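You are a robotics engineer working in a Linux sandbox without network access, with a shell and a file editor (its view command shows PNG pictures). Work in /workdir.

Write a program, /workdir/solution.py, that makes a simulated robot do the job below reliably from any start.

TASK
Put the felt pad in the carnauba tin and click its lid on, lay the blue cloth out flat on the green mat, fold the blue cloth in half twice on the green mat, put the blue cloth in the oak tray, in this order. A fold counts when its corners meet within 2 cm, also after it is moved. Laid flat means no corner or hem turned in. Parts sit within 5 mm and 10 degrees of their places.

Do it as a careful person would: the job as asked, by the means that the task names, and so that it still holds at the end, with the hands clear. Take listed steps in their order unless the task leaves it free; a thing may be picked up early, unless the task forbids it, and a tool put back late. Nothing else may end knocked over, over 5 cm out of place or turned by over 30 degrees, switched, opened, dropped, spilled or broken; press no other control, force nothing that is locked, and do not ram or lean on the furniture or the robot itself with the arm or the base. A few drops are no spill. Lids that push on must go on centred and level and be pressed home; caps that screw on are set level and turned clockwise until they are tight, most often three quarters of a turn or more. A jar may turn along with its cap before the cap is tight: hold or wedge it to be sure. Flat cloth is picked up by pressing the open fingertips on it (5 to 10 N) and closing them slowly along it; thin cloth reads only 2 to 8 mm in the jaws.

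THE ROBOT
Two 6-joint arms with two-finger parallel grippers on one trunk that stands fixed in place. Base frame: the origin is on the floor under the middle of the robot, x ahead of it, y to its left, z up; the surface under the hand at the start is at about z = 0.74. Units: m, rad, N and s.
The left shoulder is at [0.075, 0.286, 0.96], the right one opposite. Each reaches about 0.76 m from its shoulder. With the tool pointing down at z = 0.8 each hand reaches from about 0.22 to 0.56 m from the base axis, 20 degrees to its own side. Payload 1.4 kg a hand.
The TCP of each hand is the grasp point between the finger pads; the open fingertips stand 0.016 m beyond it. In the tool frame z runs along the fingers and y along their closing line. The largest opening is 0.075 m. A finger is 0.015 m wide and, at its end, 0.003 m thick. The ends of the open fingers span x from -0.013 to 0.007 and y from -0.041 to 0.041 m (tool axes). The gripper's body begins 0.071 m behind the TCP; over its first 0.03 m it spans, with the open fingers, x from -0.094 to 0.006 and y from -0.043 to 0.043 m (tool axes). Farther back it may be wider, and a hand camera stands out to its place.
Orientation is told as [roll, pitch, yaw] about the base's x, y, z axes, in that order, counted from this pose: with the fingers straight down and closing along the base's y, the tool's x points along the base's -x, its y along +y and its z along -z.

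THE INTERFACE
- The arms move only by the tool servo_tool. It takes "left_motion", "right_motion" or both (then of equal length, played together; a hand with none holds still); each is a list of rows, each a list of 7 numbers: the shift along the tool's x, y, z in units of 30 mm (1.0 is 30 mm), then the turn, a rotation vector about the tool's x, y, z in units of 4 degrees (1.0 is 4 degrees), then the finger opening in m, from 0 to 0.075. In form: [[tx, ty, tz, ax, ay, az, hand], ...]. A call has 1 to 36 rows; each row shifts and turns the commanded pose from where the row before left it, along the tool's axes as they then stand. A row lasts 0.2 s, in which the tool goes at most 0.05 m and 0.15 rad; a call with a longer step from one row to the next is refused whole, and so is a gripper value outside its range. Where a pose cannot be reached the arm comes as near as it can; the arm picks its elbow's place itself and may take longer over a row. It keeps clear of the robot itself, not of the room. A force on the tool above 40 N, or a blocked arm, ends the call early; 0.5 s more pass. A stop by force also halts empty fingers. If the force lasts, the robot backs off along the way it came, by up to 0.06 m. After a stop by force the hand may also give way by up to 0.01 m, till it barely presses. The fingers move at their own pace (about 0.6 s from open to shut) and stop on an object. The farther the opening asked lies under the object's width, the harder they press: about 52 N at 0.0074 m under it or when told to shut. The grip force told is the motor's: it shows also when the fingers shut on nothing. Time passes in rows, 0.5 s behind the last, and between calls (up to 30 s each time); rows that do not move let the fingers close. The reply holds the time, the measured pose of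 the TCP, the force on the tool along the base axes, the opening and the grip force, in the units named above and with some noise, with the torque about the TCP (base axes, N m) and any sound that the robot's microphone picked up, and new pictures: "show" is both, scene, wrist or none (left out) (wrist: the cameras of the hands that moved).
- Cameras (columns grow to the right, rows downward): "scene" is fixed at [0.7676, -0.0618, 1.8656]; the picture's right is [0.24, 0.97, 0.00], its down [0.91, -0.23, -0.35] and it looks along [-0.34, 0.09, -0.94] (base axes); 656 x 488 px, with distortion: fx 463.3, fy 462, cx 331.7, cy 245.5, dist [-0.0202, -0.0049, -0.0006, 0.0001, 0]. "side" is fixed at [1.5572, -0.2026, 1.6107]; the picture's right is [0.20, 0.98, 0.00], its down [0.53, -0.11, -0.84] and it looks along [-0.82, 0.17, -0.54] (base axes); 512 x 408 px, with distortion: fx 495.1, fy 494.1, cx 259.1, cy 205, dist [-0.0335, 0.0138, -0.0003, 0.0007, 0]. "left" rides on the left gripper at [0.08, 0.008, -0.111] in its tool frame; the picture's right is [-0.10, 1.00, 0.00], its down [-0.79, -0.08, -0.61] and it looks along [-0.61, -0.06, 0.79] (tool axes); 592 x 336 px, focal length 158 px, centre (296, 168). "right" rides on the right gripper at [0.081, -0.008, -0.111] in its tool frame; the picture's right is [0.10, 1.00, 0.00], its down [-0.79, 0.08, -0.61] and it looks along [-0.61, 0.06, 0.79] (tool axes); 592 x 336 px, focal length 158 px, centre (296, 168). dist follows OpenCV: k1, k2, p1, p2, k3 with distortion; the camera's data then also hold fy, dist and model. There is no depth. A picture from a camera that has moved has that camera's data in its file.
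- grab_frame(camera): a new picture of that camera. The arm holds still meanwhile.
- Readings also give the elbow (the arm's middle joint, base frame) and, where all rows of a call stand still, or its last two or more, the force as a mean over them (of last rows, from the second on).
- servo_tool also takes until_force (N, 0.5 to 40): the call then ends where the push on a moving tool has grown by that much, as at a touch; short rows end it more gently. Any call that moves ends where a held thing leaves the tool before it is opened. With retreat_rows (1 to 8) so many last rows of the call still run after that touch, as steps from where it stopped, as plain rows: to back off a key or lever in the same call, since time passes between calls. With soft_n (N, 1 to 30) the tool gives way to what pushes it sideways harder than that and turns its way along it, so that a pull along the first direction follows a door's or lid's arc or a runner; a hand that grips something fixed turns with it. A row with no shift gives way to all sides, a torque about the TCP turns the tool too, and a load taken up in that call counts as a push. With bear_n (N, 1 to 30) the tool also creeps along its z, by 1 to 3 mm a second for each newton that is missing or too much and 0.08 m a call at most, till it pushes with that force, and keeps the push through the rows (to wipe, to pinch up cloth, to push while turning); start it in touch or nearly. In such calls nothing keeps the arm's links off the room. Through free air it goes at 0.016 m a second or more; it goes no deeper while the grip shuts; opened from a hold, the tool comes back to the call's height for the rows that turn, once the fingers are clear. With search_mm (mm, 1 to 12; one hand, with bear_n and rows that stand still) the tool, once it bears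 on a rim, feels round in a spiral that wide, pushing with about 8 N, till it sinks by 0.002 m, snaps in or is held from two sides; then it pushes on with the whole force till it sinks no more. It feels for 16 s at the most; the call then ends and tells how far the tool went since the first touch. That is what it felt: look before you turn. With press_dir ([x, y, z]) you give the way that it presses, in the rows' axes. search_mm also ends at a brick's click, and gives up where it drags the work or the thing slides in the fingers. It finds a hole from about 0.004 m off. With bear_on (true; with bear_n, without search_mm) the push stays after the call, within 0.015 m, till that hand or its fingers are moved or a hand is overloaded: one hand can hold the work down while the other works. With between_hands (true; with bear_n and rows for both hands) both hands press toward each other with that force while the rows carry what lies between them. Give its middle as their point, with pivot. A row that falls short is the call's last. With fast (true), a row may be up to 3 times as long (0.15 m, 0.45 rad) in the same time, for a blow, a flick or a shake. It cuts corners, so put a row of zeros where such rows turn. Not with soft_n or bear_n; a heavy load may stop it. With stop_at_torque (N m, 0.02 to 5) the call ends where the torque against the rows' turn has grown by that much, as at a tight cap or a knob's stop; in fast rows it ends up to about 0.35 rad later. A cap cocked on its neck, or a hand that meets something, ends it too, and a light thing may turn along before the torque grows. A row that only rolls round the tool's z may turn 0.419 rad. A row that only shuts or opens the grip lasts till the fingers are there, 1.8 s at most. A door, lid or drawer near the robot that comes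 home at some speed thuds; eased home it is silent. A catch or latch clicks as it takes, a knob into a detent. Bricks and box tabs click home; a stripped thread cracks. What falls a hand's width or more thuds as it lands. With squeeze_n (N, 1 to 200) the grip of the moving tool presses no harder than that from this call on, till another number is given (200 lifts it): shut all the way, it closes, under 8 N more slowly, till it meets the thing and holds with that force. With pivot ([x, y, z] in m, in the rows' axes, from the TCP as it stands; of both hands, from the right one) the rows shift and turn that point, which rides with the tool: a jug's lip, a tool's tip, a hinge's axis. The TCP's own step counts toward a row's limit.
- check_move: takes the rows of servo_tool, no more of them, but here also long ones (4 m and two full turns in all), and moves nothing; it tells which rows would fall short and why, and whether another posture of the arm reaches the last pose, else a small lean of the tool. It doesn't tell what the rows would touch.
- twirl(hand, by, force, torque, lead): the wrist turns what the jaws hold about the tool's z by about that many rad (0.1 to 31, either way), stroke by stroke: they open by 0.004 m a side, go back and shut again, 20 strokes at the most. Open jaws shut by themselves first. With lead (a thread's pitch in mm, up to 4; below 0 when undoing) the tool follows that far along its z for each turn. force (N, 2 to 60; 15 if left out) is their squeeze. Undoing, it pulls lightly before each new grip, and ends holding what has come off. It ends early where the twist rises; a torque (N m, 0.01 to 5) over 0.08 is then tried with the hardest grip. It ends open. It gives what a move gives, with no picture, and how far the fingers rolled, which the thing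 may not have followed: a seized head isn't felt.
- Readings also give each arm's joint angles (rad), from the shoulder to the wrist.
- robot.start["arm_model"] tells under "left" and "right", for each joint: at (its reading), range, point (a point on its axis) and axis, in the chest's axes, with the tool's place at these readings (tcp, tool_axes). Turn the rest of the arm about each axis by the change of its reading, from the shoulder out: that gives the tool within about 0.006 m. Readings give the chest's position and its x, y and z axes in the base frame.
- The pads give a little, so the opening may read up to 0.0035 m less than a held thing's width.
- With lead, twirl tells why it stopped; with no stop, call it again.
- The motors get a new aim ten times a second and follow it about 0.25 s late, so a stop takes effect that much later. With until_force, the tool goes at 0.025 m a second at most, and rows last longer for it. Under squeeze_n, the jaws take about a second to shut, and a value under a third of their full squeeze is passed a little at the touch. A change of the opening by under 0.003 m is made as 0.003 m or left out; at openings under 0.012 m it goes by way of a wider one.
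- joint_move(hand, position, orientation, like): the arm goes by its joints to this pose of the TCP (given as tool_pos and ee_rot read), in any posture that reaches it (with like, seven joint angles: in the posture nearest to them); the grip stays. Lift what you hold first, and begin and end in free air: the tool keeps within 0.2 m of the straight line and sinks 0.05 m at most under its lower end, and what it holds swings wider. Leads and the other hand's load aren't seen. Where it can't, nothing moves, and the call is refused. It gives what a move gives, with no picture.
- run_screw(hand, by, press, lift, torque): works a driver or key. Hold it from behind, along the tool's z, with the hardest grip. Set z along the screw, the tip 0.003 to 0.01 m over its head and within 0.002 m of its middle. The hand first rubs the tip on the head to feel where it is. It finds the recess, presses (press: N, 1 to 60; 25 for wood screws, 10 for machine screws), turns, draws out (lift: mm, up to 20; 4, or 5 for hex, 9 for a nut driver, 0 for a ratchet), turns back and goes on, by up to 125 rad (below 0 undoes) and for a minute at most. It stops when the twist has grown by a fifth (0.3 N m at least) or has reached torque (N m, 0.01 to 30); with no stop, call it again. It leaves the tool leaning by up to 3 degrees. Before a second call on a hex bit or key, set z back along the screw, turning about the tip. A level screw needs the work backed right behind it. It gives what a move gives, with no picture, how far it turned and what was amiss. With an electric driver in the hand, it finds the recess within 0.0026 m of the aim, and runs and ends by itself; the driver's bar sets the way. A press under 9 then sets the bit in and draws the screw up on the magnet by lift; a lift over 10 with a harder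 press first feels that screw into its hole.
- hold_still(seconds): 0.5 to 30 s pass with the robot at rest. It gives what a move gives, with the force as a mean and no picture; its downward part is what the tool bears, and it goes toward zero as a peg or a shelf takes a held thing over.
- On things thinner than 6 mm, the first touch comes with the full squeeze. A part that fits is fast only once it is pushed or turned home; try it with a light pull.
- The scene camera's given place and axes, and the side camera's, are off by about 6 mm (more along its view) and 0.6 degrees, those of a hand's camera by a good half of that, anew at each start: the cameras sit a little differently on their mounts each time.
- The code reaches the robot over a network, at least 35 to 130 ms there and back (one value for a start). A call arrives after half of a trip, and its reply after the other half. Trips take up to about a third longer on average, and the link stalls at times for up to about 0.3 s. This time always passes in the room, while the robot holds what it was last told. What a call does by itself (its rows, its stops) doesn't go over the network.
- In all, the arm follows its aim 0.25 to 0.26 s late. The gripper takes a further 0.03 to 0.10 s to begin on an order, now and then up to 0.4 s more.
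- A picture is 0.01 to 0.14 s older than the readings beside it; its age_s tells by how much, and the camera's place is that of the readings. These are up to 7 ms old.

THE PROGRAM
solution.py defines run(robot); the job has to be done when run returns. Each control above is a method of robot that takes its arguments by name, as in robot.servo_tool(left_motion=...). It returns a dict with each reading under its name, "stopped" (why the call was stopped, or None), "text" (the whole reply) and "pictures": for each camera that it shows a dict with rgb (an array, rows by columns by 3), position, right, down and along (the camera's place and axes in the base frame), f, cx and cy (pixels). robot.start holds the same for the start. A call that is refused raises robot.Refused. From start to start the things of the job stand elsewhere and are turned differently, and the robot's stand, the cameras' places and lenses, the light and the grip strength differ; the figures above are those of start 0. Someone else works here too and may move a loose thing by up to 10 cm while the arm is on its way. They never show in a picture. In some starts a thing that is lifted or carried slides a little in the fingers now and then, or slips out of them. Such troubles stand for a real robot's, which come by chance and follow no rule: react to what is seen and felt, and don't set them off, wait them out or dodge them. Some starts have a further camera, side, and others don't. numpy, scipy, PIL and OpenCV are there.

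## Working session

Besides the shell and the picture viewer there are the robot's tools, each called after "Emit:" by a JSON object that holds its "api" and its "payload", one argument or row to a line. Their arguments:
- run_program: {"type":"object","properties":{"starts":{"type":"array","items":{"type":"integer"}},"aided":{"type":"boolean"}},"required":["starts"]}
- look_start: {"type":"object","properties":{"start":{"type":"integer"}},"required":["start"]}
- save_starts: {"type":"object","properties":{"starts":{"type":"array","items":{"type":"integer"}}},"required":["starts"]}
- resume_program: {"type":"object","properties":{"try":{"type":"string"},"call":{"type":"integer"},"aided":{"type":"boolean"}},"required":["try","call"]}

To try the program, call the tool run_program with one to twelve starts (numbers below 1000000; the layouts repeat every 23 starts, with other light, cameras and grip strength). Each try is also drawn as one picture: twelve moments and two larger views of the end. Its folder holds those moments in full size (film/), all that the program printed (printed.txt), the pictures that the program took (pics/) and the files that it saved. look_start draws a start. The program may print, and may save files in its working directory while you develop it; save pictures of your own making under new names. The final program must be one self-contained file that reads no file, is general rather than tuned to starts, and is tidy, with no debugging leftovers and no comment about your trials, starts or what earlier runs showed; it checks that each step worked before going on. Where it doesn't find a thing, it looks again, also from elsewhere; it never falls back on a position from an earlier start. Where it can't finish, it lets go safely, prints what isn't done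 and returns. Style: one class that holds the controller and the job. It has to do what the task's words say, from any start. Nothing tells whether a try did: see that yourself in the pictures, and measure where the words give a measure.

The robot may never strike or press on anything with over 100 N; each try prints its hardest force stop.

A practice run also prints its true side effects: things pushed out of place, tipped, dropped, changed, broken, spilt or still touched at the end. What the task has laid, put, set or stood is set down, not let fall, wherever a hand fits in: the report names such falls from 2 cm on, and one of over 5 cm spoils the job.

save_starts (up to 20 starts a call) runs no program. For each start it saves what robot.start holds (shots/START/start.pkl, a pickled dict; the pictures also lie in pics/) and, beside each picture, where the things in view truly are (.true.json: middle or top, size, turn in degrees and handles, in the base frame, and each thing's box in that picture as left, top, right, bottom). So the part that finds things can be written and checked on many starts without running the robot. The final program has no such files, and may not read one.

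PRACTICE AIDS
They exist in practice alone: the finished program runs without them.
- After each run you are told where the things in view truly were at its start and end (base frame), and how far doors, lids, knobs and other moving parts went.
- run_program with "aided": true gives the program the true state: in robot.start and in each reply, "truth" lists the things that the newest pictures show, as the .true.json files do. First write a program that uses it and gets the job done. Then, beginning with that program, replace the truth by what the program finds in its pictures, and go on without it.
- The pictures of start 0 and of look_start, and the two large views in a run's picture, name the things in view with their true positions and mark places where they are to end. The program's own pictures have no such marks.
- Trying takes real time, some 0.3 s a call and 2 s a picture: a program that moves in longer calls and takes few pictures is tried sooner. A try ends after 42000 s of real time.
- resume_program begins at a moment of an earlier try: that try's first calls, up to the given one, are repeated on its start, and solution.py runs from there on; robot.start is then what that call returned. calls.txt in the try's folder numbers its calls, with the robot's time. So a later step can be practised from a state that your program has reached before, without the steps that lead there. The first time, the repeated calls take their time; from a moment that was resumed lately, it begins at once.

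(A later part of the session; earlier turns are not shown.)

View /workdir/view/m.png

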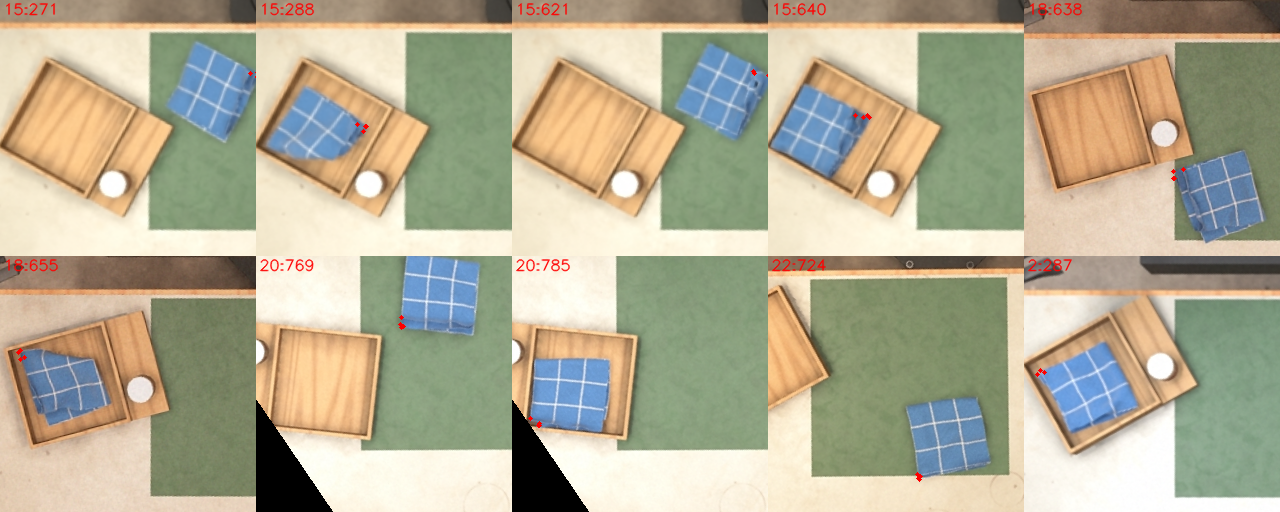

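```bash
cd /workdir && wc -l src/*.py && cat src/10_head.py src/20_geom.py
```

```text
   69 src/10_head.py
  222 src/20_geom.py
  152 src/30_vision.py
  101 src/40_tray_vision.py
  143 src/42_cloth_vision.py
  243 src/50_ctrl.py
  246 src/60_tray.py
  532 src/70_cloth.py
    3 src/90_tail.py
 1711 total
"""Packs a waxing kit away: pad into the tin, lid on, cloth laid flat, folded twice, into the tray.

The mat's edges tie the scene camera and both arms into one frame, in which all places are told.
A pose is a 4 x 4 matrix with the tool's axes and the point between the fingertips.
"""
import re
from collections import namedtuple
from contextlib import suppress
from functools import partial
from itertools import permutations, product

import cv2
import numpy as np
from scipy import ndimage
from scipy.interpolate import interp1d
from scipy.optimize import least_squares
from scipy.spatial.transform import Rotation

# The things of the job (m).
TABLE = 0.74
MAT = 0.44
CLOTH = 0.325
TRAY_FLOOR, LEDGE_TOP, TRAY_TOP = TABLE + 0.008, TABLE + 0.018, TABLE + 0.032
TRAY_INNER, TRAY_WALL, TRAY_OUTER, TRAY_LEDGE = 0.104, 0.109, 0.114, 0.198  # from the middle of its well
RUN_UP = 0.31  # from the folded cloth to the middle of the well
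Round = namedtuple("Round", "name radius height look bite squeeze", defaults=[None, None])
PAD = Round("felt pad", 0.0195, 0.019, "felt", bite=0.0065, squeeze=15)
TIN = Round("tin", 0.025, 0.032, "wax")  # as it stands out of the ledge
LID = Round("lid", 0.028, 0.013, "metal", bite=0.009, squeeze=200)
RIM = LEDGE_TOP + TIN.height
WAX = LEDGE_TOP + 0.0095  # what the pad lies on in the tin
SEAT = LEDGE_TOP + 0.023  # the lower edge of the lid on the tin
WOOD, BLUE = -0.25, 0.28  # against the mat, wood is less blue than the first, the cloth more than the second

# The robot.
SIDE = {"left": 1, "right": -1}
OTHER = {"left": "right", "right": "left"}
OPEN, WIDE_PINCH, END_PINCH, PINCH = 0.075, 0.072, 0.05, 0.038
INSET, DEEP_INSET = 0.02, 0.03  # from a corner of the cloth to the pinch: for one layer, for four
FEELING = np.array([[0, 0], [-2, 2], [-2, -2], [3, 0], [0, 4], [0, -4]]) / 1000  # steps aside where a part jams
# Ways of laying hanging cloth down (distance still to go, height): shallow while its hem lands.
LAYING = (0.45, 0.32), (0.3, 0.268), (0.195, 0.19), (0.065, 0.045), (0.0, 0.007)
HALVING = (0.26, 0.152), (0.125, 0.103), (0.042, 0.04), (0.0, 0.012)
STOWING = (0.05, 0.06), (-0.013, 0.04), (-0.085, 0.014)  # from the middle of the well, height
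HEMS = np.array([[2, 1], [3, 0]])  # the corners for the left and the right hand at the far and at the near hem
ROW_TIME, ROW_SHIFT, ROW_TURN, MOST_ROWS = 0.2, 0.03, np.radians(4), 36
UPPER_ARM, FOREARM, WRIST, ELBOW_SET = 0.264, 0.2522, 0.074, 0.2405
TIP_BEYOND_TCP = 0.016
TIP_FROM_WRIST = np.array([0.0441, 0.0, 0.1664 + TIP_BEYOND_TCP])
HAND_CAMERA = np.array([0.081, 0.0, -0.128])
OPEN_TIPS = np.array([[0.0058, -0.0395, 0.0], [0.0058, 0.0395, 0.0]])  # as the hand's camera sees them
JOINTS_LOW = np.array([-1.4, -1.2, 0.75, -1.45, 0.2, -1.95])
JOINTS_HIGH = np.array([1.4, 1.9, 2.9, 1.47, 2.95, 1.95])
JOINTS_SPARE = np.array([0.1, 0.1, 0.15, 0.06, 0.1, 0.1])
JOINT_STIFFNESS = np.array([80.0, 80.0, 80.0, 10.0, 10.0, 10.0])  # N m / rad
TILTS = sorted(0.04 * np.arange(-16, 43), key=abs)
FINGERS_DOWN = np.diag([-1.0, 1.0, -1.0])
UP = np.array([0.0, 0.0, 1.0])

# How an arm differs from its readings: joint offsets (6), sag (4), shift and turn of its
# mount (6), shift and turn of its camera (6). What is usual, and the spread about that.
USUAL_ERRORS = np.r_[0, 0.004, 0.009, 0, 0, 0, 0.001, 0, 0.0073, 0.002, 0, 0, 0, 0, -0.018, 0, np.zeros(6)]
ERROR_SPREAD = np.r_[0.006, 0.008, 0.008, 0.06, 0.02, 0.04, 0.0003, 0.0005, 0.001, 0.0015,
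                     0.025, 0.02, 0.005, 0.003, 0.004, 0.01, 0.0025, 0.0025, 0.004, 0.006, 0.006, 0.006]

Square = namedtuple("Square", "corners tip apart neat")  # folded cloth, open corner, spread there, evenness of its top
Tip = namedtuple("Tip", "place angle inward yaw", defaults=[None])  # yaw: of the hand, if it matters


# ---------------------------------------------------------------- geometry

def turn(axis, angle):
    """Rotation about the x, y or z axis."""
    i, j = {"x": (1, 2), "y": (2, 0), "z": (0, 1)}[axis]
    matrix = np.eye(3)
    matrix[i, i] = matrix[j, j] = np.cos(angle)
    matrix[j, i], matrix[i, j] = np.sin(angle), -np.sin(angle)
    return matrix


def pose_of(point, axes):
    pose = np.eye(4)
    pose[:3, :3], pose[:3, 3] = axes, point
    return pose


def nudge(values):
    """The pose made by a shift and a rotation vector."""
    return pose_of(values[:3], cv2.Rodrigues(np.array(values[3:6], float))[0])


def placed(pose, point):
    return pose_of(point, pose[:3, :3])


def shifted(pose, shift):
    return placed(pose, pose[:3, 3] + shift)


def raised(poses, height):
    return {hand: shifted(pose, height * UP) for hand, pose in poses.items()}


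def yaw_of(pose):
    """The heading of a tool, counted as if it were swung upright."""
    axes = pose[:3, :3] @ FINGERS_DOWN
    return np.arctan2(axes[1, 0] - axes[0, 1], axes[0, 0] + axes[1, 1])


def carried(pose, points):
    return np.asarray(points) @ pose[:3, :3].T + pose[:3, 3]


def turn_between(first, second):
    return Rotation.from_matrix(first[:3, :3].T @ second[:3, :3]).as_rotvec()


def blend(first, second, part):
    axes = first[:3, :3] @ cv2.Rodrigues(turn_between(first, second) * part)[0]
    return pose_of(first[:3, 3] * (1 - part) + second[:3, 3] * part, axes)


def at_height(points, height):
    points = np.asarray(points, float)[..., :2]
    return np.concatenate([points, np.full(points.shape[:-1] + (1,), height)], axis=-1)


def length(vectors):
    return np.linalg.norm(vectors, axis=-1)


def unit(vectors):
    return vectors / (length(vectors)[..., None] + 1e-12)


def heading(angle):
    return np.stack([np.cos(angle), np.sin(angle)], axis=-1)


def bearing(vector):
    return np.arctan2(vector[..., 1], vector[..., 0])


def wrapped(angle, period=2 * np.pi):
    return (angle + period / 2) % period - period / 2


def from_frame(frame, points):
    """Points told in a frame (x, y, yaw) on the table, as places on the table."""
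    return np.asarray(points) @ turn("z", frame[2])[:2, :2].T + frame[:2]


def into_frame(frame, points):
    return (np.asarray(points)[..., :2] - frame[:2]) @ turn("z", frame[2])[:2, :2]


def rectangle(frame, size):
    """Corners in the order near right, far right, far left, near left (at yaw 0)."""
    return from_frame(frame, np.array([[-1, -1], [1, -1], [1, 1], [-1, 1]]) * np.asarray(size) / 2)


def line_between(poses):
    """The middle, bearing and length of the line from the right hand's pose to the left's."""
    left, right = (poses[hand][:2, 3] for hand in SIDE)
    return (left + right) / 2, bearing(left - right), length(left - right)


def sides_of(corners):
    return zip(corners, np.roll(corners, -1, axis=0))


def side_lengths(corners):
    return length(np.roll(corners, -1, axis=0) - corners)


def aside(first, second, points):
    """How far points lie to the left of the line from first to second."""
    return (points - first) @ heading(bearing(second - first) + np.pi / 2)


# ---------------------------------------------------------------- arms

def shoulder(hand):
    return np.array([0.06, 0.3 * SIDE[hand], 0.96])


def arm_pose(hand, joints):
    side = SIDE[hand]
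    slopes = np.array([joints[1], joints[1] + joints[2] - ELBOW_SET, joints[1:4].sum()])
    links = np.array([UPPER_ARM, FOREARM, WRIST])
    swing = turn("z", -side * joints[0])
    wrist = swing @ [0.02 + links @ np.sin(slopes), 0, links @ np.cos(slopes)]
    axes = (swing @ turn("y", slopes[2] - np.pi) @ turn("x", side * (joints[4] - np.pi / 2))
            @ turn("z", side * joints[5]) @ FINGERS_DOWN)
    return pose_of(shoulder(hand) + wrist + axes @ TIP_FROM_WRIST, axes)


def arm_joints(hand, pose):
    side = SIDE[hand]
    wrist = carried(pose, -TIP_FROM_WRIST) - shoulder(hand)
    swing = bearing(wrist)
    axes = turn("z", -swing) @ pose[:3, :3] @ FINGERS_DOWN
    lean = -np.arctan2(axes[0, 2], axes[2, 2])
    tilt = -np.arcsin(np.clip(axes[1, 2], -1, 1))
    roll = np.arctan2(axes[1, 0], axes[1, 1])
    out = length(wrist[:2]) - 0.02 - WRIST * np.sin(lean)
    up = wrist[2] + WRIST * np.cos(lean)
    cosine = (out ** 2 + up ** 2 - UPPER_ARM ** 2 - FOREARM ** 2) / (2 * UPPER_ARM * FOREARM)
    bend = np.arccos(np.clip(cosine, -1, 1))
    lift = np.arctan2(out, up) - np.arctan2(FOREARM * np.sin(bend), UPPER_ARM + FOREARM * np.cos(bend))
    elbow = bend + ELBOW_SET
    return np.array([-side * swing, lift, elbow, np.pi - lean - lift - elbow,
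                     np.pi / 2 + side * tilt, side * roll])


def reaches(hand, pose):
    joints = arm_joints(hand, pose)
    return bool((joints > JOINTS_LOW).all() and (joints < JOINTS_HIGH).all())


def within_limits(hand, pose):
    joints, low = arm_joints(hand, pose), JOINTS_LOW - JOINTS_SPARE
    drawn_in = max(0, low[2] - joints[2]) * np.array([0, -0.5, 1, -0.5, 0, 0])
    return arm_pose(hand, np.clip(joints + drawn_in, low, JOINTS_HIGH + JOINTS_SPARE))


def has_room(pose):
    """Whether a hand and its camera keep clear of the bench and of the robot's chest."""
    (x, y, z), camera = pose[:3, 3], carried(pose, HAND_CAMERA)
    off_chest = z > 0.9 or ((x > 0.235 or abs(y) > 0.48) and (camera[0] > 0.183 or abs(camera[1]) > 0.48))
    return off_chest and camera[2] > TABLE + 0.03


def true_pose(hand, joints, errors):
    """Where the hand is when its joints read so."""
    wrist_load = 1.3 * np.sin(joints[1:4].sum())
    elbow_load = wrist_load + 5 * np.sin(joints[1] + joints[2] - ELBOW_SET)
    shoulder_load = elbow_load + 8 * np.sin(joints[1])
    sag = [0, errors[6] * shoulder_load, errors[7] * elbow_load,
           errors[8] * wrist_load + errors[9] * np.tanh(10 * wrist_load), 0, 0]
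    pose = shifted(arm_pose(hand, joints + errors[:6] + sag), -shoulder(hand))
    return shifted(nudge(errors[10:16]) @ pose, shoulder(hand))


def pushing(hand, pose, force):
    """The aim at which the soft joints bear on the fingertips with this force, and with no other."""
    joints = arm_joints(hand, pose)
    levers = [(arm_pose(hand, joints + 1e-4 * step) - arm_pose(hand, joints))[:3, 3] / 1e-4 for step in np.eye(6)]
    return arm_pose(hand, joints + np.array(levers) @ force / JOINT_STIFFNESS)


def pressed(poses, force):
    return {hand: pushing(hand, pose, -force * UP) for hand, pose in poses.items()}


def row_between(first, second, opening):
    """The row of servo_tool that leads from one pose to the next."""
    tcp = [0, 0, -TIP_BEYOND_TCP]
    shift = (carried(second, tcp) - carried(first, tcp)) @ first[:3, :3]
    return np.r_[shift / ROW_SHIFT, turn_between(first, second) / ROW_TURN, np.clip(opening, 0, OPEN)].tolist()


def rows_between(first, second, speed):
    return 1 + int(max(length(second[:3, 3] - first[:3, 3]) / (speed * ROW_TIME),
                       length(turn_between(first, second)) / 0.14))


def calmed(track):
    """A track of (pose, opening) averaged over one swing of the hanging cloth, so that it sets off none."""
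    track = track[:1] + track + track[-1:] * 2
    points = ndimage.uniform_filter1d([pose[:3, 3] for pose, _ in track], 5, axis=0, mode="nearest")
    return [(placed(pose, point), opening) for (pose, opening), point in zip(track, points)]


def outward(hand, point):
    return bearing(np.asarray(point)[:2] - shoulder(hand)[:2])


def leaning(point, yaw, lean):
    """Fingertips level with each other, leaning from straight down toward the heading yaw."""
    return pose_of(point, turn("z", yaw) @ turn("y", -lean) @ FINGERS_DOWN)


def turned(pose, angle):
    return pose_of(pose[:3, 3], turn("z", angle) @ pose[:3, :3])


def tilted(pose, toward, angle):
    return pose_of(pose[:3, 3], turn("z", toward) @ turn("y", -angle) @ turn("z", -toward) @ pose[:3, :3])
```

```bash
cd /workdir && cat src/42_cloth_vision.py
```

```text
# ---------------------------------------------------------------- the cloth in pictures

def cloth_outline(view, mat):
    """Places 2 mm apart round the cloth, anticlockwise; None if it does not show."""
    places = grid(mat[:2] + [0.0, 0.05], 0.6, 0.002)
    blue = (from_above(view, "blue", places, TABLE + 0.003) > BLUE) & (into_frame(mat, places)[..., 0] > -MAT / 2 - 0.05)
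    mask = largest_patch(morph(morph(blue, cv2.MORPH_OPEN, 1), cv2.MORPH_CLOSE, 5))
    if mask.sum() < 1000:
        return None
    line = ndimage.gaussian_filter1d(outlines(mask)[0], 1.5, axis=0, mode="wrap")
    line = places[0, 0] + 0.002 * line[:, ::-1]
    along = np.cumsum(length(line - np.roll(line, 1, axis=0)))
    steps = np.arange(0, along[-1], 0.002)
    return np.stack([np.interp(steps, along, part, period=along[-1]) for part in line.T], axis=-1)


def spread_of(outline):
    """The share of the cloth's area that its outline covers."""
    return cv2.contourArea(outline.astype(np.float32)) / CLOTH ** 2


def tips_of(outline):
    """Where the outline juts out: place, inner angle and the way inward."""
    ahead = unit(np.roll(outline, -20, axis=0) - np.roll(outline, -4, axis=0))
    behind = unit(np.roll(outline, 20, axis=0) - np.roll(outline, 4, axis=0))
    angles = (bearing(behind) - bearing(ahead)) % (2 * np.pi)
    chords = length(np.roll(outline, -14, axis=0) - np.roll(outline, 14, axis=0))
    sharpest = (chords == ndimage.minimum_filter1d(chords, 21, mode="wrap")) & (angles < 2.6)
    return [Tip(outline[index], angles[index], heading(bearing(ahead[index]) + angles[index] / 2))
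            for index in np.flatnonzero(sharpest)]


def near_any(tip, places):
    return any(length(tip.place - place) < 0.06 for place in places)


def pairs_of(outline, spent):
    """Pairs of tips for the two hands, first those that are most like neighbouring corners.

    Tips at places that are spent count less. Each pair tells whether the cloth lies beyond it.
    """
    pairs = []
    for left, right in permutations(tips_of(outline), 2):
        hem, bulge = left.place - right.place, aside(left.place, right.place, outline)
        if abs(bearing(hem) - np.pi / 2) < 1.3 and 0.18 < length(hem) < 1.12 * CLOTH:
            flaws = (abs(length(hem) - CLOTH) + min(bulge.max(), -bulge.min()) + 0.01 * (bulge.mean() < 0)
                     + 0.04 * (abs(left.angle - np.pi / 2) + abs(right.angle - np.pi / 2))
                     + 0.02 * (near_any(left, spent) + near_any(right, spent)) ** 3)
            pairs.append((flaws, {"left": left, "right": right}, bulge.mean() > 0))
    limit = 0.3 if spread_of(outline) > 0.6 else 0.19
    return [(tips, beyond) for flaws, tips, beyond in sorted(pairs, key=lambda pair: pair[0]) if flaws < limit]


def four_corners(outline):
    """Corners of the four straight sides that fit the outline, and how far it strays from them."""
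    box = cv2.boxPoints(cv2.minAreaRect(outline.astype(np.float32) * 1000)) / 1000
    corners = box[np.argsort(bearing(box - box.mean(axis=0)))].astype(float)
    corners = np.roll(corners, -np.argmax([unit(second - first)[0] for first, second in sides_of(corners)]), axis=0)
    for _ in range(3):
        gaps = abs(np.array([aside(first, second, outline) for first, second in sides_of(corners)]))
        lines = []
        for side in range(4):
            points = outline[gaps.argmin(axis=0) == side].astype(np.float32) * 1000
            if len(points) < 10:
                return corners, CLOTH
            dx, dy, x, y = cv2.fitLine(points, cv2.DIST_L1, 0, 0.01, 0.01).ravel()
            lines.append([dy, -dx, (dx * y - dy * x) / 1000])
        crossings = np.cross(np.roll(lines, 1, axis=0), lines)
        if abs(crossings[:, 2]).min() < 0.5:
            return corners, CLOTH
        corners = (crossings[:, :2] / crossings[:, 2:]).astype(float)
    return corners, max(gaps.min(axis=0).max(), 0.7 * length(outline[:, None] - corners).min(axis=0).max())


def corner_tip(corners, index):
    ways = unit(corners[[index - 1, (index + 1) % 4]] - corners[index])
    return Tip(corners[index], np.pi / 2, unit(ways.sum(axis=0)))


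def side_middle(view, first, second):
    """The middle of a side of the cloth: at the woven stripe next to halfway, where one shows."""
    middle, along = (first + second) / 2, unit(second - first)
    steps, depths = np.arange(-0.024, 0.0241, 0.001), np.linspace(0.008, 0.03, 12)
    places = middle + steps[:, None, None] * along + depths[:, None] * heading(bearing(along) + np.pi / 2)
    light = sample(view["rgb"][..., 0], project(view, at_height(places, TABLE + 0.004))).mean(axis=1)
    light = ndimage.gaussian_filter1d(light, 2)
    return middle + steps[light.argmax()] * along * (light.max() > 1.15 * np.median(light))


def halving_line(view, corners):
    """A tip for each hand at the middles of the left and right sides, such that the hands face each other."""
    right, left = side_middle(view, *corners[:2]), side_middle(view, *corners[2:])
    across = unit(right - left)
    return {"left": Tip(left, np.pi, across, bearing(across)), "right": Tip(right, np.pi, -across, bearing(-across))}


def outer_corners(view, tip, height):
    """The two of the cloth's own corners that lie farthest to either side of a tip of several layers."""
    places = grid(tip.place, 0.07, 0.001)
    mask = largest_patch(morph(from_above(view, "blue", places, height) > 0.7 * BLUE, cv2.MORPH_CLOSE, 3))
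    if not mask.any():
        raise RuntimeError("the corner of the cloth was not found")
    ways = heading(bearing(-tip.inward) + np.array([-0.5, 0.5]))
    return places[mask][(places[mask] @ ways.T).argmax(axis=0)]


def between_corners(view, corners, hand):
    """The place halfway between the two corners on a hand's side, as its camera shows them."""
    tips = [corner_tip(corners, index) for index in ((2, 3) if hand == "left" else (0, 1))]
    return np.mean([outer_corners(view, tip, TABLE + 0.003) for tip in tips], axis=(0, 1))


def top_corner(view, corners, height):
    """How well the stripes on the folded cloth match a flat quarter of it, and where they put its own corner."""
    stripes = np.exp(-((abs(np.arange(-0.068, 0.069, 0.002)) - CLOTH / 12) / 0.003) ** 2).astype(np.float32)
    fits = []
    for angle in bearing(corners[0] - corners[2]) - np.pi / 4 + np.linspace(-0.2, 0.2, 17):
        frame = np.r_[corners.mean(axis=0), angle]
        places = at_height(from_frame(frame, grid([0, 0], 0.094, 0.002)), height)
        light = np.nan_to_num(sample(view["rgb"][..., 0], project(view, places)))
        scores = cv2.matchTemplate(cv2.morphologyEx(light, cv2.MORPH_TOPHAT, disc(3)),
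                                   np.maximum.outer(stripes, stripes), cv2.TM_CCOEFF_NORMED)
        shift = 0.002 * np.array(np.unravel_index(scores.argmax(), scores.shape)) - 0.026
        fits.append((scores.max(), from_frame(frame, shift + CLOTH / 4)))
    return max(fits, key=lambda fit: fit[0])


def shortfalls(outline):
    """How far the outline stays short of each of its four corners."""
    return length(outline[:, None] - four_corners(outline)[0]).min(axis=0)


def is_open(outline):
    """Whether all four sides of the cloth show, whatever its corners do."""
    return spread_of(outline) > 0.78 and abs(side_lengths(four_corners(outline)[0]) - CLOTH).max() < 0.05


def misshape(outline, size):
    """How far an outline is from a rectangle of this size along x and y."""
    corners, stray = four_corners(outline)
    return max(stray, abs(side_lengths(corners) - np.tile(size, 2)).max() / 2)
```

```bash
cd /workdir && sed -n 1,420p src/70_cloth.py
```

```text
    # ------------------------------------------------------------ handling cloth

    def see_cloth(self):
        for _ in range(3):
            self.park()
            self.scene = self.look("scene")
            outline = cloth_outline(self.scene, self.mat)
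            if outline is not None:
                return outline
        raise RuntimeError("the blue cloth was not found")

    def sweep(self, *stations, **options):
        """Takes hands through stations, each of which gives every hand's pose."""
        return self.move({hand: [station[hand] for station in stations] for hand in stations[0]}, **options)

    def grip_at(self, hand, tip, inset=INSET, lean=0.1):
        """The pose on the bench that closes as nearly across a tip of the cloth as the arm allows, or None."""
        point = tip.place + inset * tip.inward
        if by_wall(self.tray, point):
            return None
        point = at_height(point, level_at(self.tray, point))
        facing = outward(hand, point)
        twist = wrapped(bearing(tip.inward) - facing, np.pi) if tip.yaw is None else wrapped(tip.yaw - facing)
        for share in np.linspace(1, 0, 21):
            pose = self.reaching(hand, point, lean, facing + share * twist)
            if pose is not None:
                return pose
        return None

    def arms_clear(self, *stations):
        """Whether the arms keep clear of each other in these stations, with a finger's width to spare."""
        motions = {}
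        with suppress(RuntimeError, self.robot.Refused):
            for hand, side in SIDE.items():
                poses = [self.as_read(hand, self.nearest_to(hand, shifted(each[hand], [0, -0.01 * side, 0])))
                         for each in stations]
                motions[hand + "_motion"] = [row_between(*step, OPEN) for step in zip([self.aim[hand]] + poses, poses)]
            return "other arm" not in self.robot.check_move(**motions)["text"]
        return False

    def hover(self, grips, opening):
        """Brings the hands, from outside, to just above their grips; tells whether they got there."""
        middle = np.mean([pose[:3, 3] for pose in grips.values()], axis=0)
        apart = {hand: shifted(pose, 0.05 * UP + (0.12 - min(length(pose[:3, 3] - middle), 0.12))
                               * unit(pose[:3, 3] - middle)) for hand, pose in grips.items()}
        there = all(length(self.tip(hand) - pose[:3, 3]) < 0.04 for hand, pose in grips.items())
        if not (there or self.travel(apart, opening=opening, height=TABLE + 0.08)):
            return False
        self.sweep(raised(grips, 0.019), opening=opening)
        self.settle(raised(grips, 0.016), within=0.002, tries=2)
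        self.grips.update(grips)
        return True

    def rake(self, grips, force, opening, drift=(0, 0)):
        """Presses the open fingers on the cloth and closes them slowly along it; gives where the hands end.

        They move on with the drift (a unit vector) so that the leading finger stays in its place.
        """
        closing = self.opening[next(iter(grips))] - opening
        ends = {hand: shifted(pose, at_height(drift, 0) * closing / 2) for hand, pose in grips.items()}
        self.sweep(grips, pressed(grips, force), rows=2)
        self.sweep(pressed(ends, force), opening=opening, rows=int(closing / 0.0059), squeeze_n=200)
        return ends

    def tighten(self, hands, force):
        """Shuts the fingers step by step, only until they hold so hard: a crushed tuck does not fall open again."""
        for opening in (0.008, 0.0048, 0.0016):
            loose = [hand for hand in hands if self.squeeze(hand) < force and self.opening[hand] > opening + 0.003]
            if loose:
                self.sweep(dict.fromkeys(loose), opening=opening)

    def nip(self, grips, force, drift):
        """Rakes up a tuck of cloth and lifts it."""
        grips = self.rake(grips, force, 0.008, drift)
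        self.tighten(grips, 7)
        self.sweep(raised(grips, 0.002))
        self.tighten(grips, 3)
        self.sweep(raised(grips, 0.02), rows=2)

    def pinch(self, tips, inset=INSET, opening=PINCH, lean=0.1, drift=(0, 0)):
        """Pinches the cloth up at each hand's tip, deeper and wider where that fails; tells whether all hold."""
        for more in (0.0, 0.005, 0.012):
            grips = {hand: self.grip_at(hand, tip, inset + more, lean) for hand, tip in tips.items()
                     if not (more and self.holding(hand))}
            if not grips or any(pose is None for pose in grips.values()):
                break
            if not self.hover(grips, min(opening + 2 * more, WIDE_PINCH)):
                break
            self.nip(grips, max(6.5, 140 * opening) + 200 * more, drift)
        return self.holding(*tips)

    def holding(self, *hands):
        return all(0.0008 < self.width(hand) < 0.025 and self.squeeze(hand) > 0.6 for hand in hands)

    def let_go(self, *hands, opening=PINCH):
        self.sweep(dict.fromkeys(hands), opening=opening)
        self.withdraw(*hands)

    def set_down(self, *hands, opening=PINCH):
        """Lets go of the cloth; where a carry ended early, only after lowering it onto the bench."""
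        for hand in hands:
            x, y, height = self.tip(hand) - TABLE * UP
            if height > 0.03 and self.holding(hand):
                place = [np.clip(x, self.mat[0] - 0.05, 0.58), max(y, self.mat[1] - 0.05)]
                self.carry([{hand: placed(self.pose(hand), at_height(place, TABLE + up))} for up in (height, 0.015)])
        self.let_go(*hands, opening=opening)

    def withdraw(self, *hands):
        self.sweep({hand: shifted(self.aimed(hand), 0.02 * UP - 0.03 * self.aimed(hand)[:3, 2]) for hand in hands},
                   speed=0.12)

    def carry(self, stations, speed=0.2):
        """Takes hands smoothly through stations, as nearly as they reach; tells whether all still hold."""
        steps = []
        for first, second in zip([{hand: self.aimed(hand) for hand in stations[0]}] + stations, stations):
            count = max(rows_between(first[hand], second[hand], 0.95 * speed) for hand in first)
            steps += [{hand: self.nearest_to(hand, blend(first[hand], second[hand], (row + 1) / count))
                       for hand in first} for row in range(count)]
        return self.sweep(*steps, speed=speed, calm=True) and self.holding(*stations[0])

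    def lined_up(self, middle, angle, gap, height, tilt=0.0):
        """A station for both hands on such a line, set against it as at the pinch, then tilted about it."""
        station, change = {}, angle - line_between(self.grips)[1]
        for hand, side in SIDE.items():
            yaw = yaw_of(self.grips[hand])
            pose = tilted(turned(self.grips[hand], np.clip(yaw + change, -2.2, 2.2) - yaw), angle - np.pi / 2, tilt)
            station[hand] = placed(pose, at_height(middle + side * gap / 2 * heading(angle), TABLE + height))
        return station

    def hoisting(self, middle, gap, height):
        """Stations that lift what both hands hold until it hangs, and bring them abreast."""
        first_middle, first_angle, _ = line_between(self.grips)
        return [self.lined_up(first_middle + moved * (middle - first_middle),
                              first_angle + swung * wrapped(np.pi / 2 - first_angle), gap, height)
                for moved, swung in ((0.4, 0.3), (0.7, 0.7), (1.0, 1.0))]

    def stretch(self):
        """Draws the hands apart until the cloth between them is taut; tells how far apart that is."""
        for _ in range(10):
            self.sweep({hand: shifted(self.aimed(hand), [0, 0.015 * side, 0]) for hand, side in SIDE.items()}, rows=2)
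            gap = self.tip("left")[1] - self.tip("right")[1]
            if self.aimed("left")[1, 3] - self.aimed("right")[1, 3] - gap > 0.014 or not self.holding(*SIDE):
                break
        return gap

    def hang_out(self, outline, spent):
        """Lifts the cloth by its outermost tip in reach and draws it out, so that its farthest corner trails."""
        x, y, middle = self.spot[0] - 0.02, max(self.mat[1] - 0.09, -0.15), outline.mean(axis=0)
        tips = sorted(tips_of(outline), key=lambda tip: 0.1 * near_any(tip, spent) - length(tip.place - middle))
        anywhere = [Tip(place + part * (middle - place), np.pi, unit(middle - place))
                    for part in (0, 0.4, 0.8) for place in outline[::20]]
        for hand, tip in [*product(SIDE, tips), *product(SIDE, anywhere)]:
            if self.grip_at(hand, tip) is not None:
                if self.pinch({hand: tip}):
                    way = [(np.clip(y, tip.place[1] - 0.2, tip.place[1] + 0.1), 0.47), (y, 0.47), (y + 0.08, 0.4),
                           (y + 0.4, 0.06), (y + 0.48, 0.01)]
                    self.carry([{hand: leaning([x, across, TABLE + height], -0.6 * SIDE[hand], 0.1)}
                                for across, height in way])
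                return self.set_down(hand)
        raise RuntimeError("the cloth lies out of reach")

    def laying(self, way, start, end):
        """Places and heights through which to lay hanging cloth down this way, along x from start to end."""
        span = np.clip(start, max(0.26, self.mat[0] - MAT / 2 - 0.02), 0.73) - end[0]
        return [(end + [np.clip(span, -to_go, to_go), 0], height) for to_go, height in way]

    def lay_out(self, tips, way):
        """Lifts the cloth by two tips, stretches it and lays it down along the way, clear of the tray."""
        if self.pinch(tips):
            gap = max(line_between(self.grips)[2] - 0.035, 0.16)
            if self.carry(self.hoisting(way[0][0], gap, way[0][1] + 0.015)):
                gap = self.stretch() - 0.008
            spare = [0, max(0, gap - 0.3) / 2]
            self.carry([self.lined_up(place + spare, np.pi / 2, gap, height) for place, height in way], 0.16)
        self.set_down(*SIDE)

    def lay_way(self, tips, inward):
        """The way to lay the cloth by these tips, toward the robot or away from it; None if the arms cannot."""
        self.grips = {hand: self.grip_at(hand, tip) for hand, tip in tips.items()}
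        if any(pose is None for pose in self.grips.values()):
            return None
        end = self.spot[0] - 0.155 if inward else max(0.66, self.spot[0] + 0.147)
        way = self.laying(LAYING, 1.0 * inward, np.array([end, self.spot[1]]))
        gap = max(line_between(self.grips)[2] - 0.035, 0.16)
        stations = [raised(self.grips, 0.08), self.grips, *self.hoisting(way[0][0], gap, way[0][1])]
        return way if self.arms_clear(*stations, self.lined_up(way[-1][0], np.pi / 2, gap, 0.02)) else None

    def plan_lay(self, outline, spent, turn_over):
        """The best tips that both hands can lay the cloth out by and the way to lay it, or None."""
        for tips, beyond in pairs_of(outline, spent):
            abreast = bearing(tips["left"].place - tips["right"].place) - np.pi / 2
            for tips in tips, {hand: tip._replace(yaw=abreast) for hand, tip in tips.items()}:
                way = self.lay_way(tips, beyond != turn_over)
                if way is not None:
                    return tips, way
        return None

    def stroke(self, hand, start, end, force, pin):
        """Slides one slanting finger over the cloth like a shovel, which opens a curled hem; the other hand pins it."""
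        way, facing, other = bearing(end - start), outward(hand, start), OTHER[hand]
        slant = tilted(leaning(start, facing + wrapped(way + np.pi / 2 - facing, np.pi), 0.1), way, 0.7)
        poses = []
        for point in np.linspace(start, end, 8):
            pose = self.nearest_to(hand, placed(slant, point + at_height(0.017 * heading(way), 0.014)))
            poses.append(placed(pose, at_height(pose[:3, 3], point[2] + (PINCH / 2 + 0.003) * abs(pose[2, 1]))))
        back = self.aimed(hand), self.aimed(other)
        self.go(other, shifted(pin, 0.04 * UP), opening=WIDE_PINCH, rows=2)
        self.go(other, pin, pushing(other, pin, -10 * UP), speed=0.1, rows=2)
        self.go(hand, shifted(poses[0], 0.04 * UP), shifted(poses[0], 0.012 * UP), opening=PINCH)
        self.go(hand, *(pushing(hand, pose, -force * UP) for pose in poses), speed=0.06)
        self.go(hand, shifted(poses[-1], 0.04 * UP), back[0])
        self.go(other, pin, shifted(pin, 0.04 * UP), back[1])

    def open_corner(self, outline, index):
        """Strokes a blunt corner outward, with the opposite corner pinned."""
        corners, short = four_corners(outline)[0], shortfalls(outline)
        hand = "right" if index < 2 else "left"
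        tip, opposite = corner_tip(corners, index), corner_tip(corners, index - 2)
        grips = {hand: self.grip_at(hand, tip),
                 OTHER[hand]: self.grip_at(OTHER[hand], opposite, 2 * short[index - 2] + 0.08)}
        if all(pose is not None for pose in grips.values()) and self.travel(raised(grips, 0.04)):
            ends = tip.place + np.outer([2 * short[index] + 0.025, -0.012], tip.inward)
            self.stroke(hand, *at_height(ends, TABLE + 0.003), 1.5, grips[OTHER[hand]])

    def pull_hem(self, corners, hem, shifts):
        """Presses on both ends of a hem, draws them apart and slides them on by the shifts."""
        ends = [tip.place + 0.036 * tip.inward for tip in (corner_tip(corners, index) for index in hem)]
        apart = at_height(unit(ends[0] - ends[1]), 0)
        stations = [{hand: self.nearest_to(hand, leaning(at_height(place, TABLE + 0.001), outward(hand, place), 0.2))
                     for hand, place in zip(SIDE, ends + part * shifts)} for part in np.linspace(0, 1, 6)]
        above = raised(stations[0], 0.025)
        if self.arms_clear(raised(above, 0.08), stations[0], stations[-1]) and self.travel(above, opening=0.0):
            self.settle(above, within=0.004, tries=1)
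            self.sweep(stations[0], pressed(stations[0], 5), rows=2)
            self.sweep(*({hand: pushing(hand, shifted(pose, 0.01 * SIDE[hand] * apart), 4 * SIDE[hand] * apart - 5 * UP)
                          for hand, pose in station.items()} for station in stations), speed=0.08)
            self.sweep(raised({hand: self.pose(hand) for hand in SIDE}, 0.04))

    def dress(self, outline):
        """Opens the spread cloth's blunt corners, then draws its hems straight and to their places; gives its outline."""
        stroked, pulled = np.ones(4), np.zeros(2)
        while is_open(outline):
            corners, short = four_corners(outline)[0], shortfalls(outline)
            if short.max() > 0.01:
                index = short.argmax()
                if short[index] > stroked[index] - 0.004:
                    break
                stroked[index] = short[index]
                self.open_corner(outline, index)
            else:
                misses = (rectangle(np.r_[self.spot, 0], CLOTH) - corners)[HEMS]
                shifts = np.clip(misses, [[[0, -0.04]], [[-0.1, -0.04]]], [[[0.1, 0.04]], [[0, 0.04]]])
                needs = CLOTH - side_lengths(corners)[1::2] + 0.25 * length(shifts).max(axis=1) - 0.008 * pulled ** 2
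                index = needs.argmax()
                if needs[index] < 0.008:
                    break
                pulled[index] += 1
                self.pull_hem(corners, HEMS[index], shifts[index])
            outline = self.see_cloth()
        return outline

    def flatten(self):
        """Lays the cloth out again and again, by the best corners that show, until it lies flat on the mat.

        A corner that stroking does not open is turned under: then the next lay turns the cloth over.
        """
        spent, tries = [], 0
        for attempt in range(40):
            outline = self.dress(self.see_cloth())
            corners = four_corners(outline)[0]
            if misshape(outline, (CLOTH, CLOTH)) <= 0.0075 and abs(into_frame(self.mat, corners)).max() < MAT / 2:
                return corners
            turn_over = is_open(outline) and shortfalls(outline).max() > 0.012
            if is_open(outline):
                spent = [corners[shortfalls(outline).argmax()]]
            worth_laying = tries < 12 if spread_of(outline) > 0.6 else attempt and tries < 4
            plan = self.plan_lay(outline, spent, turn_over) if worth_laying else None
            if plan is None:
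                self.hang_out(outline, spent)
                spent, tries = [self.tip("left")[:2]], 0
            else:
                self.lay_out(*plan)
                spent, tries = [self.tip(hand)[:2] for hand in SIDE], tries + 1
        raise RuntimeError("the cloth would not lie flat")

    def pinch_middles(self, corners):
        """Pinches up the middles of the left and right hems; tells whether the fingers drew both halves in alike."""
        grips = {hand: self.grip_at(hand, tip, 0.018) for hand, tip in halving_line(self.scene, corners).items()}
        if any(pose is None for pose in grips.values()) or not self.hover(grips, WIDE_PINCH):
            return False
        tips = {hand: halving_line(self.look(hand), corners)[hand] for hand in SIDE}
        if not self.pinch(tips, 0.018, WIDE_PINCH):
            return False
        misses = [(between_corners(self.look(hand), corners, hand) - self.tip(hand)[:2]) @ heading(tip.yaw + np.pi / 2)
                  for hand, tip in tips.items()]
        return np.abs(misses).max() < 0.0065

    def halve(self, corners):
        """Lifts the cloth by its middle line, so that the halves hang together, and lays them down."""
        if self.pinch_middles(corners):
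            middle, _, gap = line_between(self.grips)
            way = self.laying(HALVING, 1.0, np.array([max(0.37, self.mat[0] - 0.17), middle[1]]))
            if self.carry(self.hoisting(way[0][0], gap + 0.004, way[0][1] + 0.025)):
                self.carry([self.lined_up(place, np.pi / 2, gap + 0.004, height, 0.7) for place, height in way], 0.12)
        self.set_down(*SIDE, opening=0.024)

    def swivel(self, corners, goal):
        """Presses on two opposite corners of the halved cloth and turns it on the mat till its fold is on the left."""
        sign = SIDE[self.open_side]
        middle, angle = corners.mean(axis=0), sign * np.pi / 2 - bearing(corners[1:3].mean(axis=0) - corners.mean(axis=0))
        tips = {"left": corner_tip(corners, 2 + (sign < 0)), "right": corner_tip(corners, 0 + (sign < 0))}
        stations, bearing_down = [], []
        for part in np.linspace(0, 1, 21):
            frame = np.r_[middle + part * (goal - middle), part * angle]
            points = {hand: from_frame(frame, tip.place + 0.045 * tip.inward - middle) for hand, tip in tips.items()}
            stations.append({hand: self.nearest_to(hand, leaning(at_height(point, TABLE + 0.003),
                                                                 frame[2] - 0.8 * sign - 0.5 * SIDE[hand], 0.0))
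                             for hand, point in points.items()})
            bearing_down.append({hand: pushing(hand, pose, at_height(unit(points[hand] - frame[:2]), -6))
                                 for hand, pose in stations[-1].items()})
        self.travel(raised(stations[0], 0.025), opening=0.0)
        self.sweep(stations[0], bearing_down[0], rows=2)
        self.sweep(*bearing_down, speed=0.1)
        self.sweep(stations[-1], raised(stations[-1], 0.04))
        self.park("left")

    def astride(self, ends, along, back, height, lean=0.45):
        """A station for hands that face each other over the sides of the halved cloth, so far back from its ends.

        They stay a little closer than at their grips, so that neither tugs the cloth aside on letting go.
        """
        yaws = {hand: bearing(along) - side * np.pi / 2 for hand, side in SIDE.items()}
        spare = (ends[1] - ends[0]) @ heading(yaws["left"]) - line_between(self.grips)[2] + 0.004
        station = {}
        for (hand, yaw), end in zip(yaws.items(), ends):
            inset = 0.016 if hand == self.open_side else spare - 0.016
            point = at_height(end - back * along + inset * heading(yaw), TABLE + height)
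            station[hand] = self.nearest_to(hand, leaning(point, yaw, lean))
        return station

    def fold_over(self, corners):
        """Takes the near end of the halved cloth by both corners, lays it on the far end and strokes its hem out."""
        along = unit(corners[1] + corners[2] - corners[0] - corners[3])

        def tips_at(places):
            yaws = bearing(along) + np.array([-np.pi, np.pi]) / 2
            return {hand: Tip(place + (END_PINCH / 2 - 0.005) * along, np.pi, heading(yaw), yaw)
                    for hand, place, yaw in zip(SIDE, places, yaws)}

        def close_up(*indices):
            return [outer_corners(self.look(hand), corner_tip(corners, index), TABLE + 0.004).mean(axis=0)
                    for hand, index in zip(SIDE, indices)]

        grips = {hand: self.grip_at(hand, tip, 0.018, 0.45) for hand, tip in tips_at(corners[[3, 0]]).items()}
        if any(pose is None for pose in grips.values()) or not self.hover(grips, END_PINCH):
            raise RuntimeError("the end of the cloth is out of reach")
        way = [self.astride(corners[[2, 1]], along, *step) for step in ((0.26, 0.05), (0.21, 0.07), (0.15, 0.07))]
        if not (self.pinch(tips_at(close_up(3, 0)), 0.018, END_PINCH, 0.45, along) and self.carry(way, 0.1)):
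            raise RuntimeError("the end of the cloth would not stay in the fingers")
        station = partial(self.astride, close_up(2, 1), along)
        self.carry([station(END_PINCH + 0.012, 0.035), station(END_PINCH, 0.018)], 0.1)
        self.settle(station(END_PINCH, 0.018), 0.002, 2)
        self.sweep(dict.fromkeys(SIDE), opening=END_PINCH + 0.006, rows=3)
        self.sweep(station(END_PINCH, 0.06))
        for back, force in ((0.075, 0), (0.115, 1.5)):
            self.stroke_hem(station, back, force)
            self.see_square(SIDE[self.open_side] * np.pi / 4)
            if self.square.neat > 0.78:
                break

    def stroke_hem(self, station, back, force):
        """Strokes the upper hem of the folded cloth out from so far back, first on its closed side."""
        aloof = {hand: shifted(pose, [0, 0.03 * SIDE[hand], 0]) for hand, pose in station(END_PINCH, 0.06).items()}
        self.travel(aloof, height=TABLE + 0.06)
        for hand, other in list(OTHER.items())[::-SIDE[self.open_side]]:
            start, end = (station(far, 0.007)[hand][:3, 3] for far in (back, -0.012))
            self.stroke(hand, start, end, force, station(0.1, 0.004, 0.65)[other])

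    def steer(self, places, angle):
        """Presses the open fingers on the folded cloth and slides it through places, turning it on the first leg."""
        places = np.concatenate([np.linspace(first, second, 16) for first, second in zip(places, places[1:])])
        yaw = (outward("right", places[0]) + outward("right", places[-1]) - angle) / 2
        poses = [self.reaching("right", at_height(place, TABLE + 0.006), yaw=yaw + angle * min(step / 15, 1))
                 for step, place in enumerate(places)]
        if any(pose is None for pose in poses):
            return
        if self.travel({"right": shifted(poses[0], 0.03 * UP)}, opening=OPEN):
            self.go("right", poses[0], pushing("right", poses[0], -6 * UP), rows=2)
            self.go("right", *(pushing("right", pose, -6 * UP) for pose in poses), speed=0.1, rest=1)
            self.go("right", shifted(self.pose("right"), 0.04 * UP))

    def see_square(self, opening):
        """Finds the folded cloth, whose open corner lies at about this bearing from its middle."""
        outline = self.see_cloth()
        if misshape(outline, (CLOTH / 2, CLOTH / 2)) > 0.03:
            raise RuntimeError("the cloth is not folded square")
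        corners = four_corners(outline)[0]
        corners = np.roll(corners, -np.argmax(corners @ heading(opening)), axis=0)
        level = level_at(self.tray, corners.mean(axis=0))
        ends = outer_corners(self.scene, corner_tip(corners, 0), level + 0.004)
        tip = Tip(ends.mean(axis=0), np.pi / 2, unit(corners[2] - ends.mean(axis=0)))
        neat, top = top_corner(self.scene, corners, level + 0.008)
        self.square = Square(corners, tip, max(length(ends[0] - ends[1]), *length(ends - top)), neat)

    def check_square(self):
        oversize = side_lengths(self.square.corners)[[3, 0]].max() - CLOTH / 2
        if self.square.apart > 0.02 or self.square.neat < 0.7 or oversize > 0.013:
            raise RuntimeError("the corners of the cloth do not meet")

    open_side = "right"

    def leading(self):
        return self.square.tip if self.open_side == "right" else corner_tip(self.square.corners, 2)

    def gather(self):
        """Shuts the fingers on all layers of the open corner, from beside it; gives the hand's pose."""
        tip = self.leading()
        facing = outward("right", (tip.place + self.tray[:2]) / 2)
        tip = tip._replace(yaw=facing + wrapped(bearing(tip.inward) - facing, np.pi))
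        for more in (0.0, 0.005, 0.01):
```

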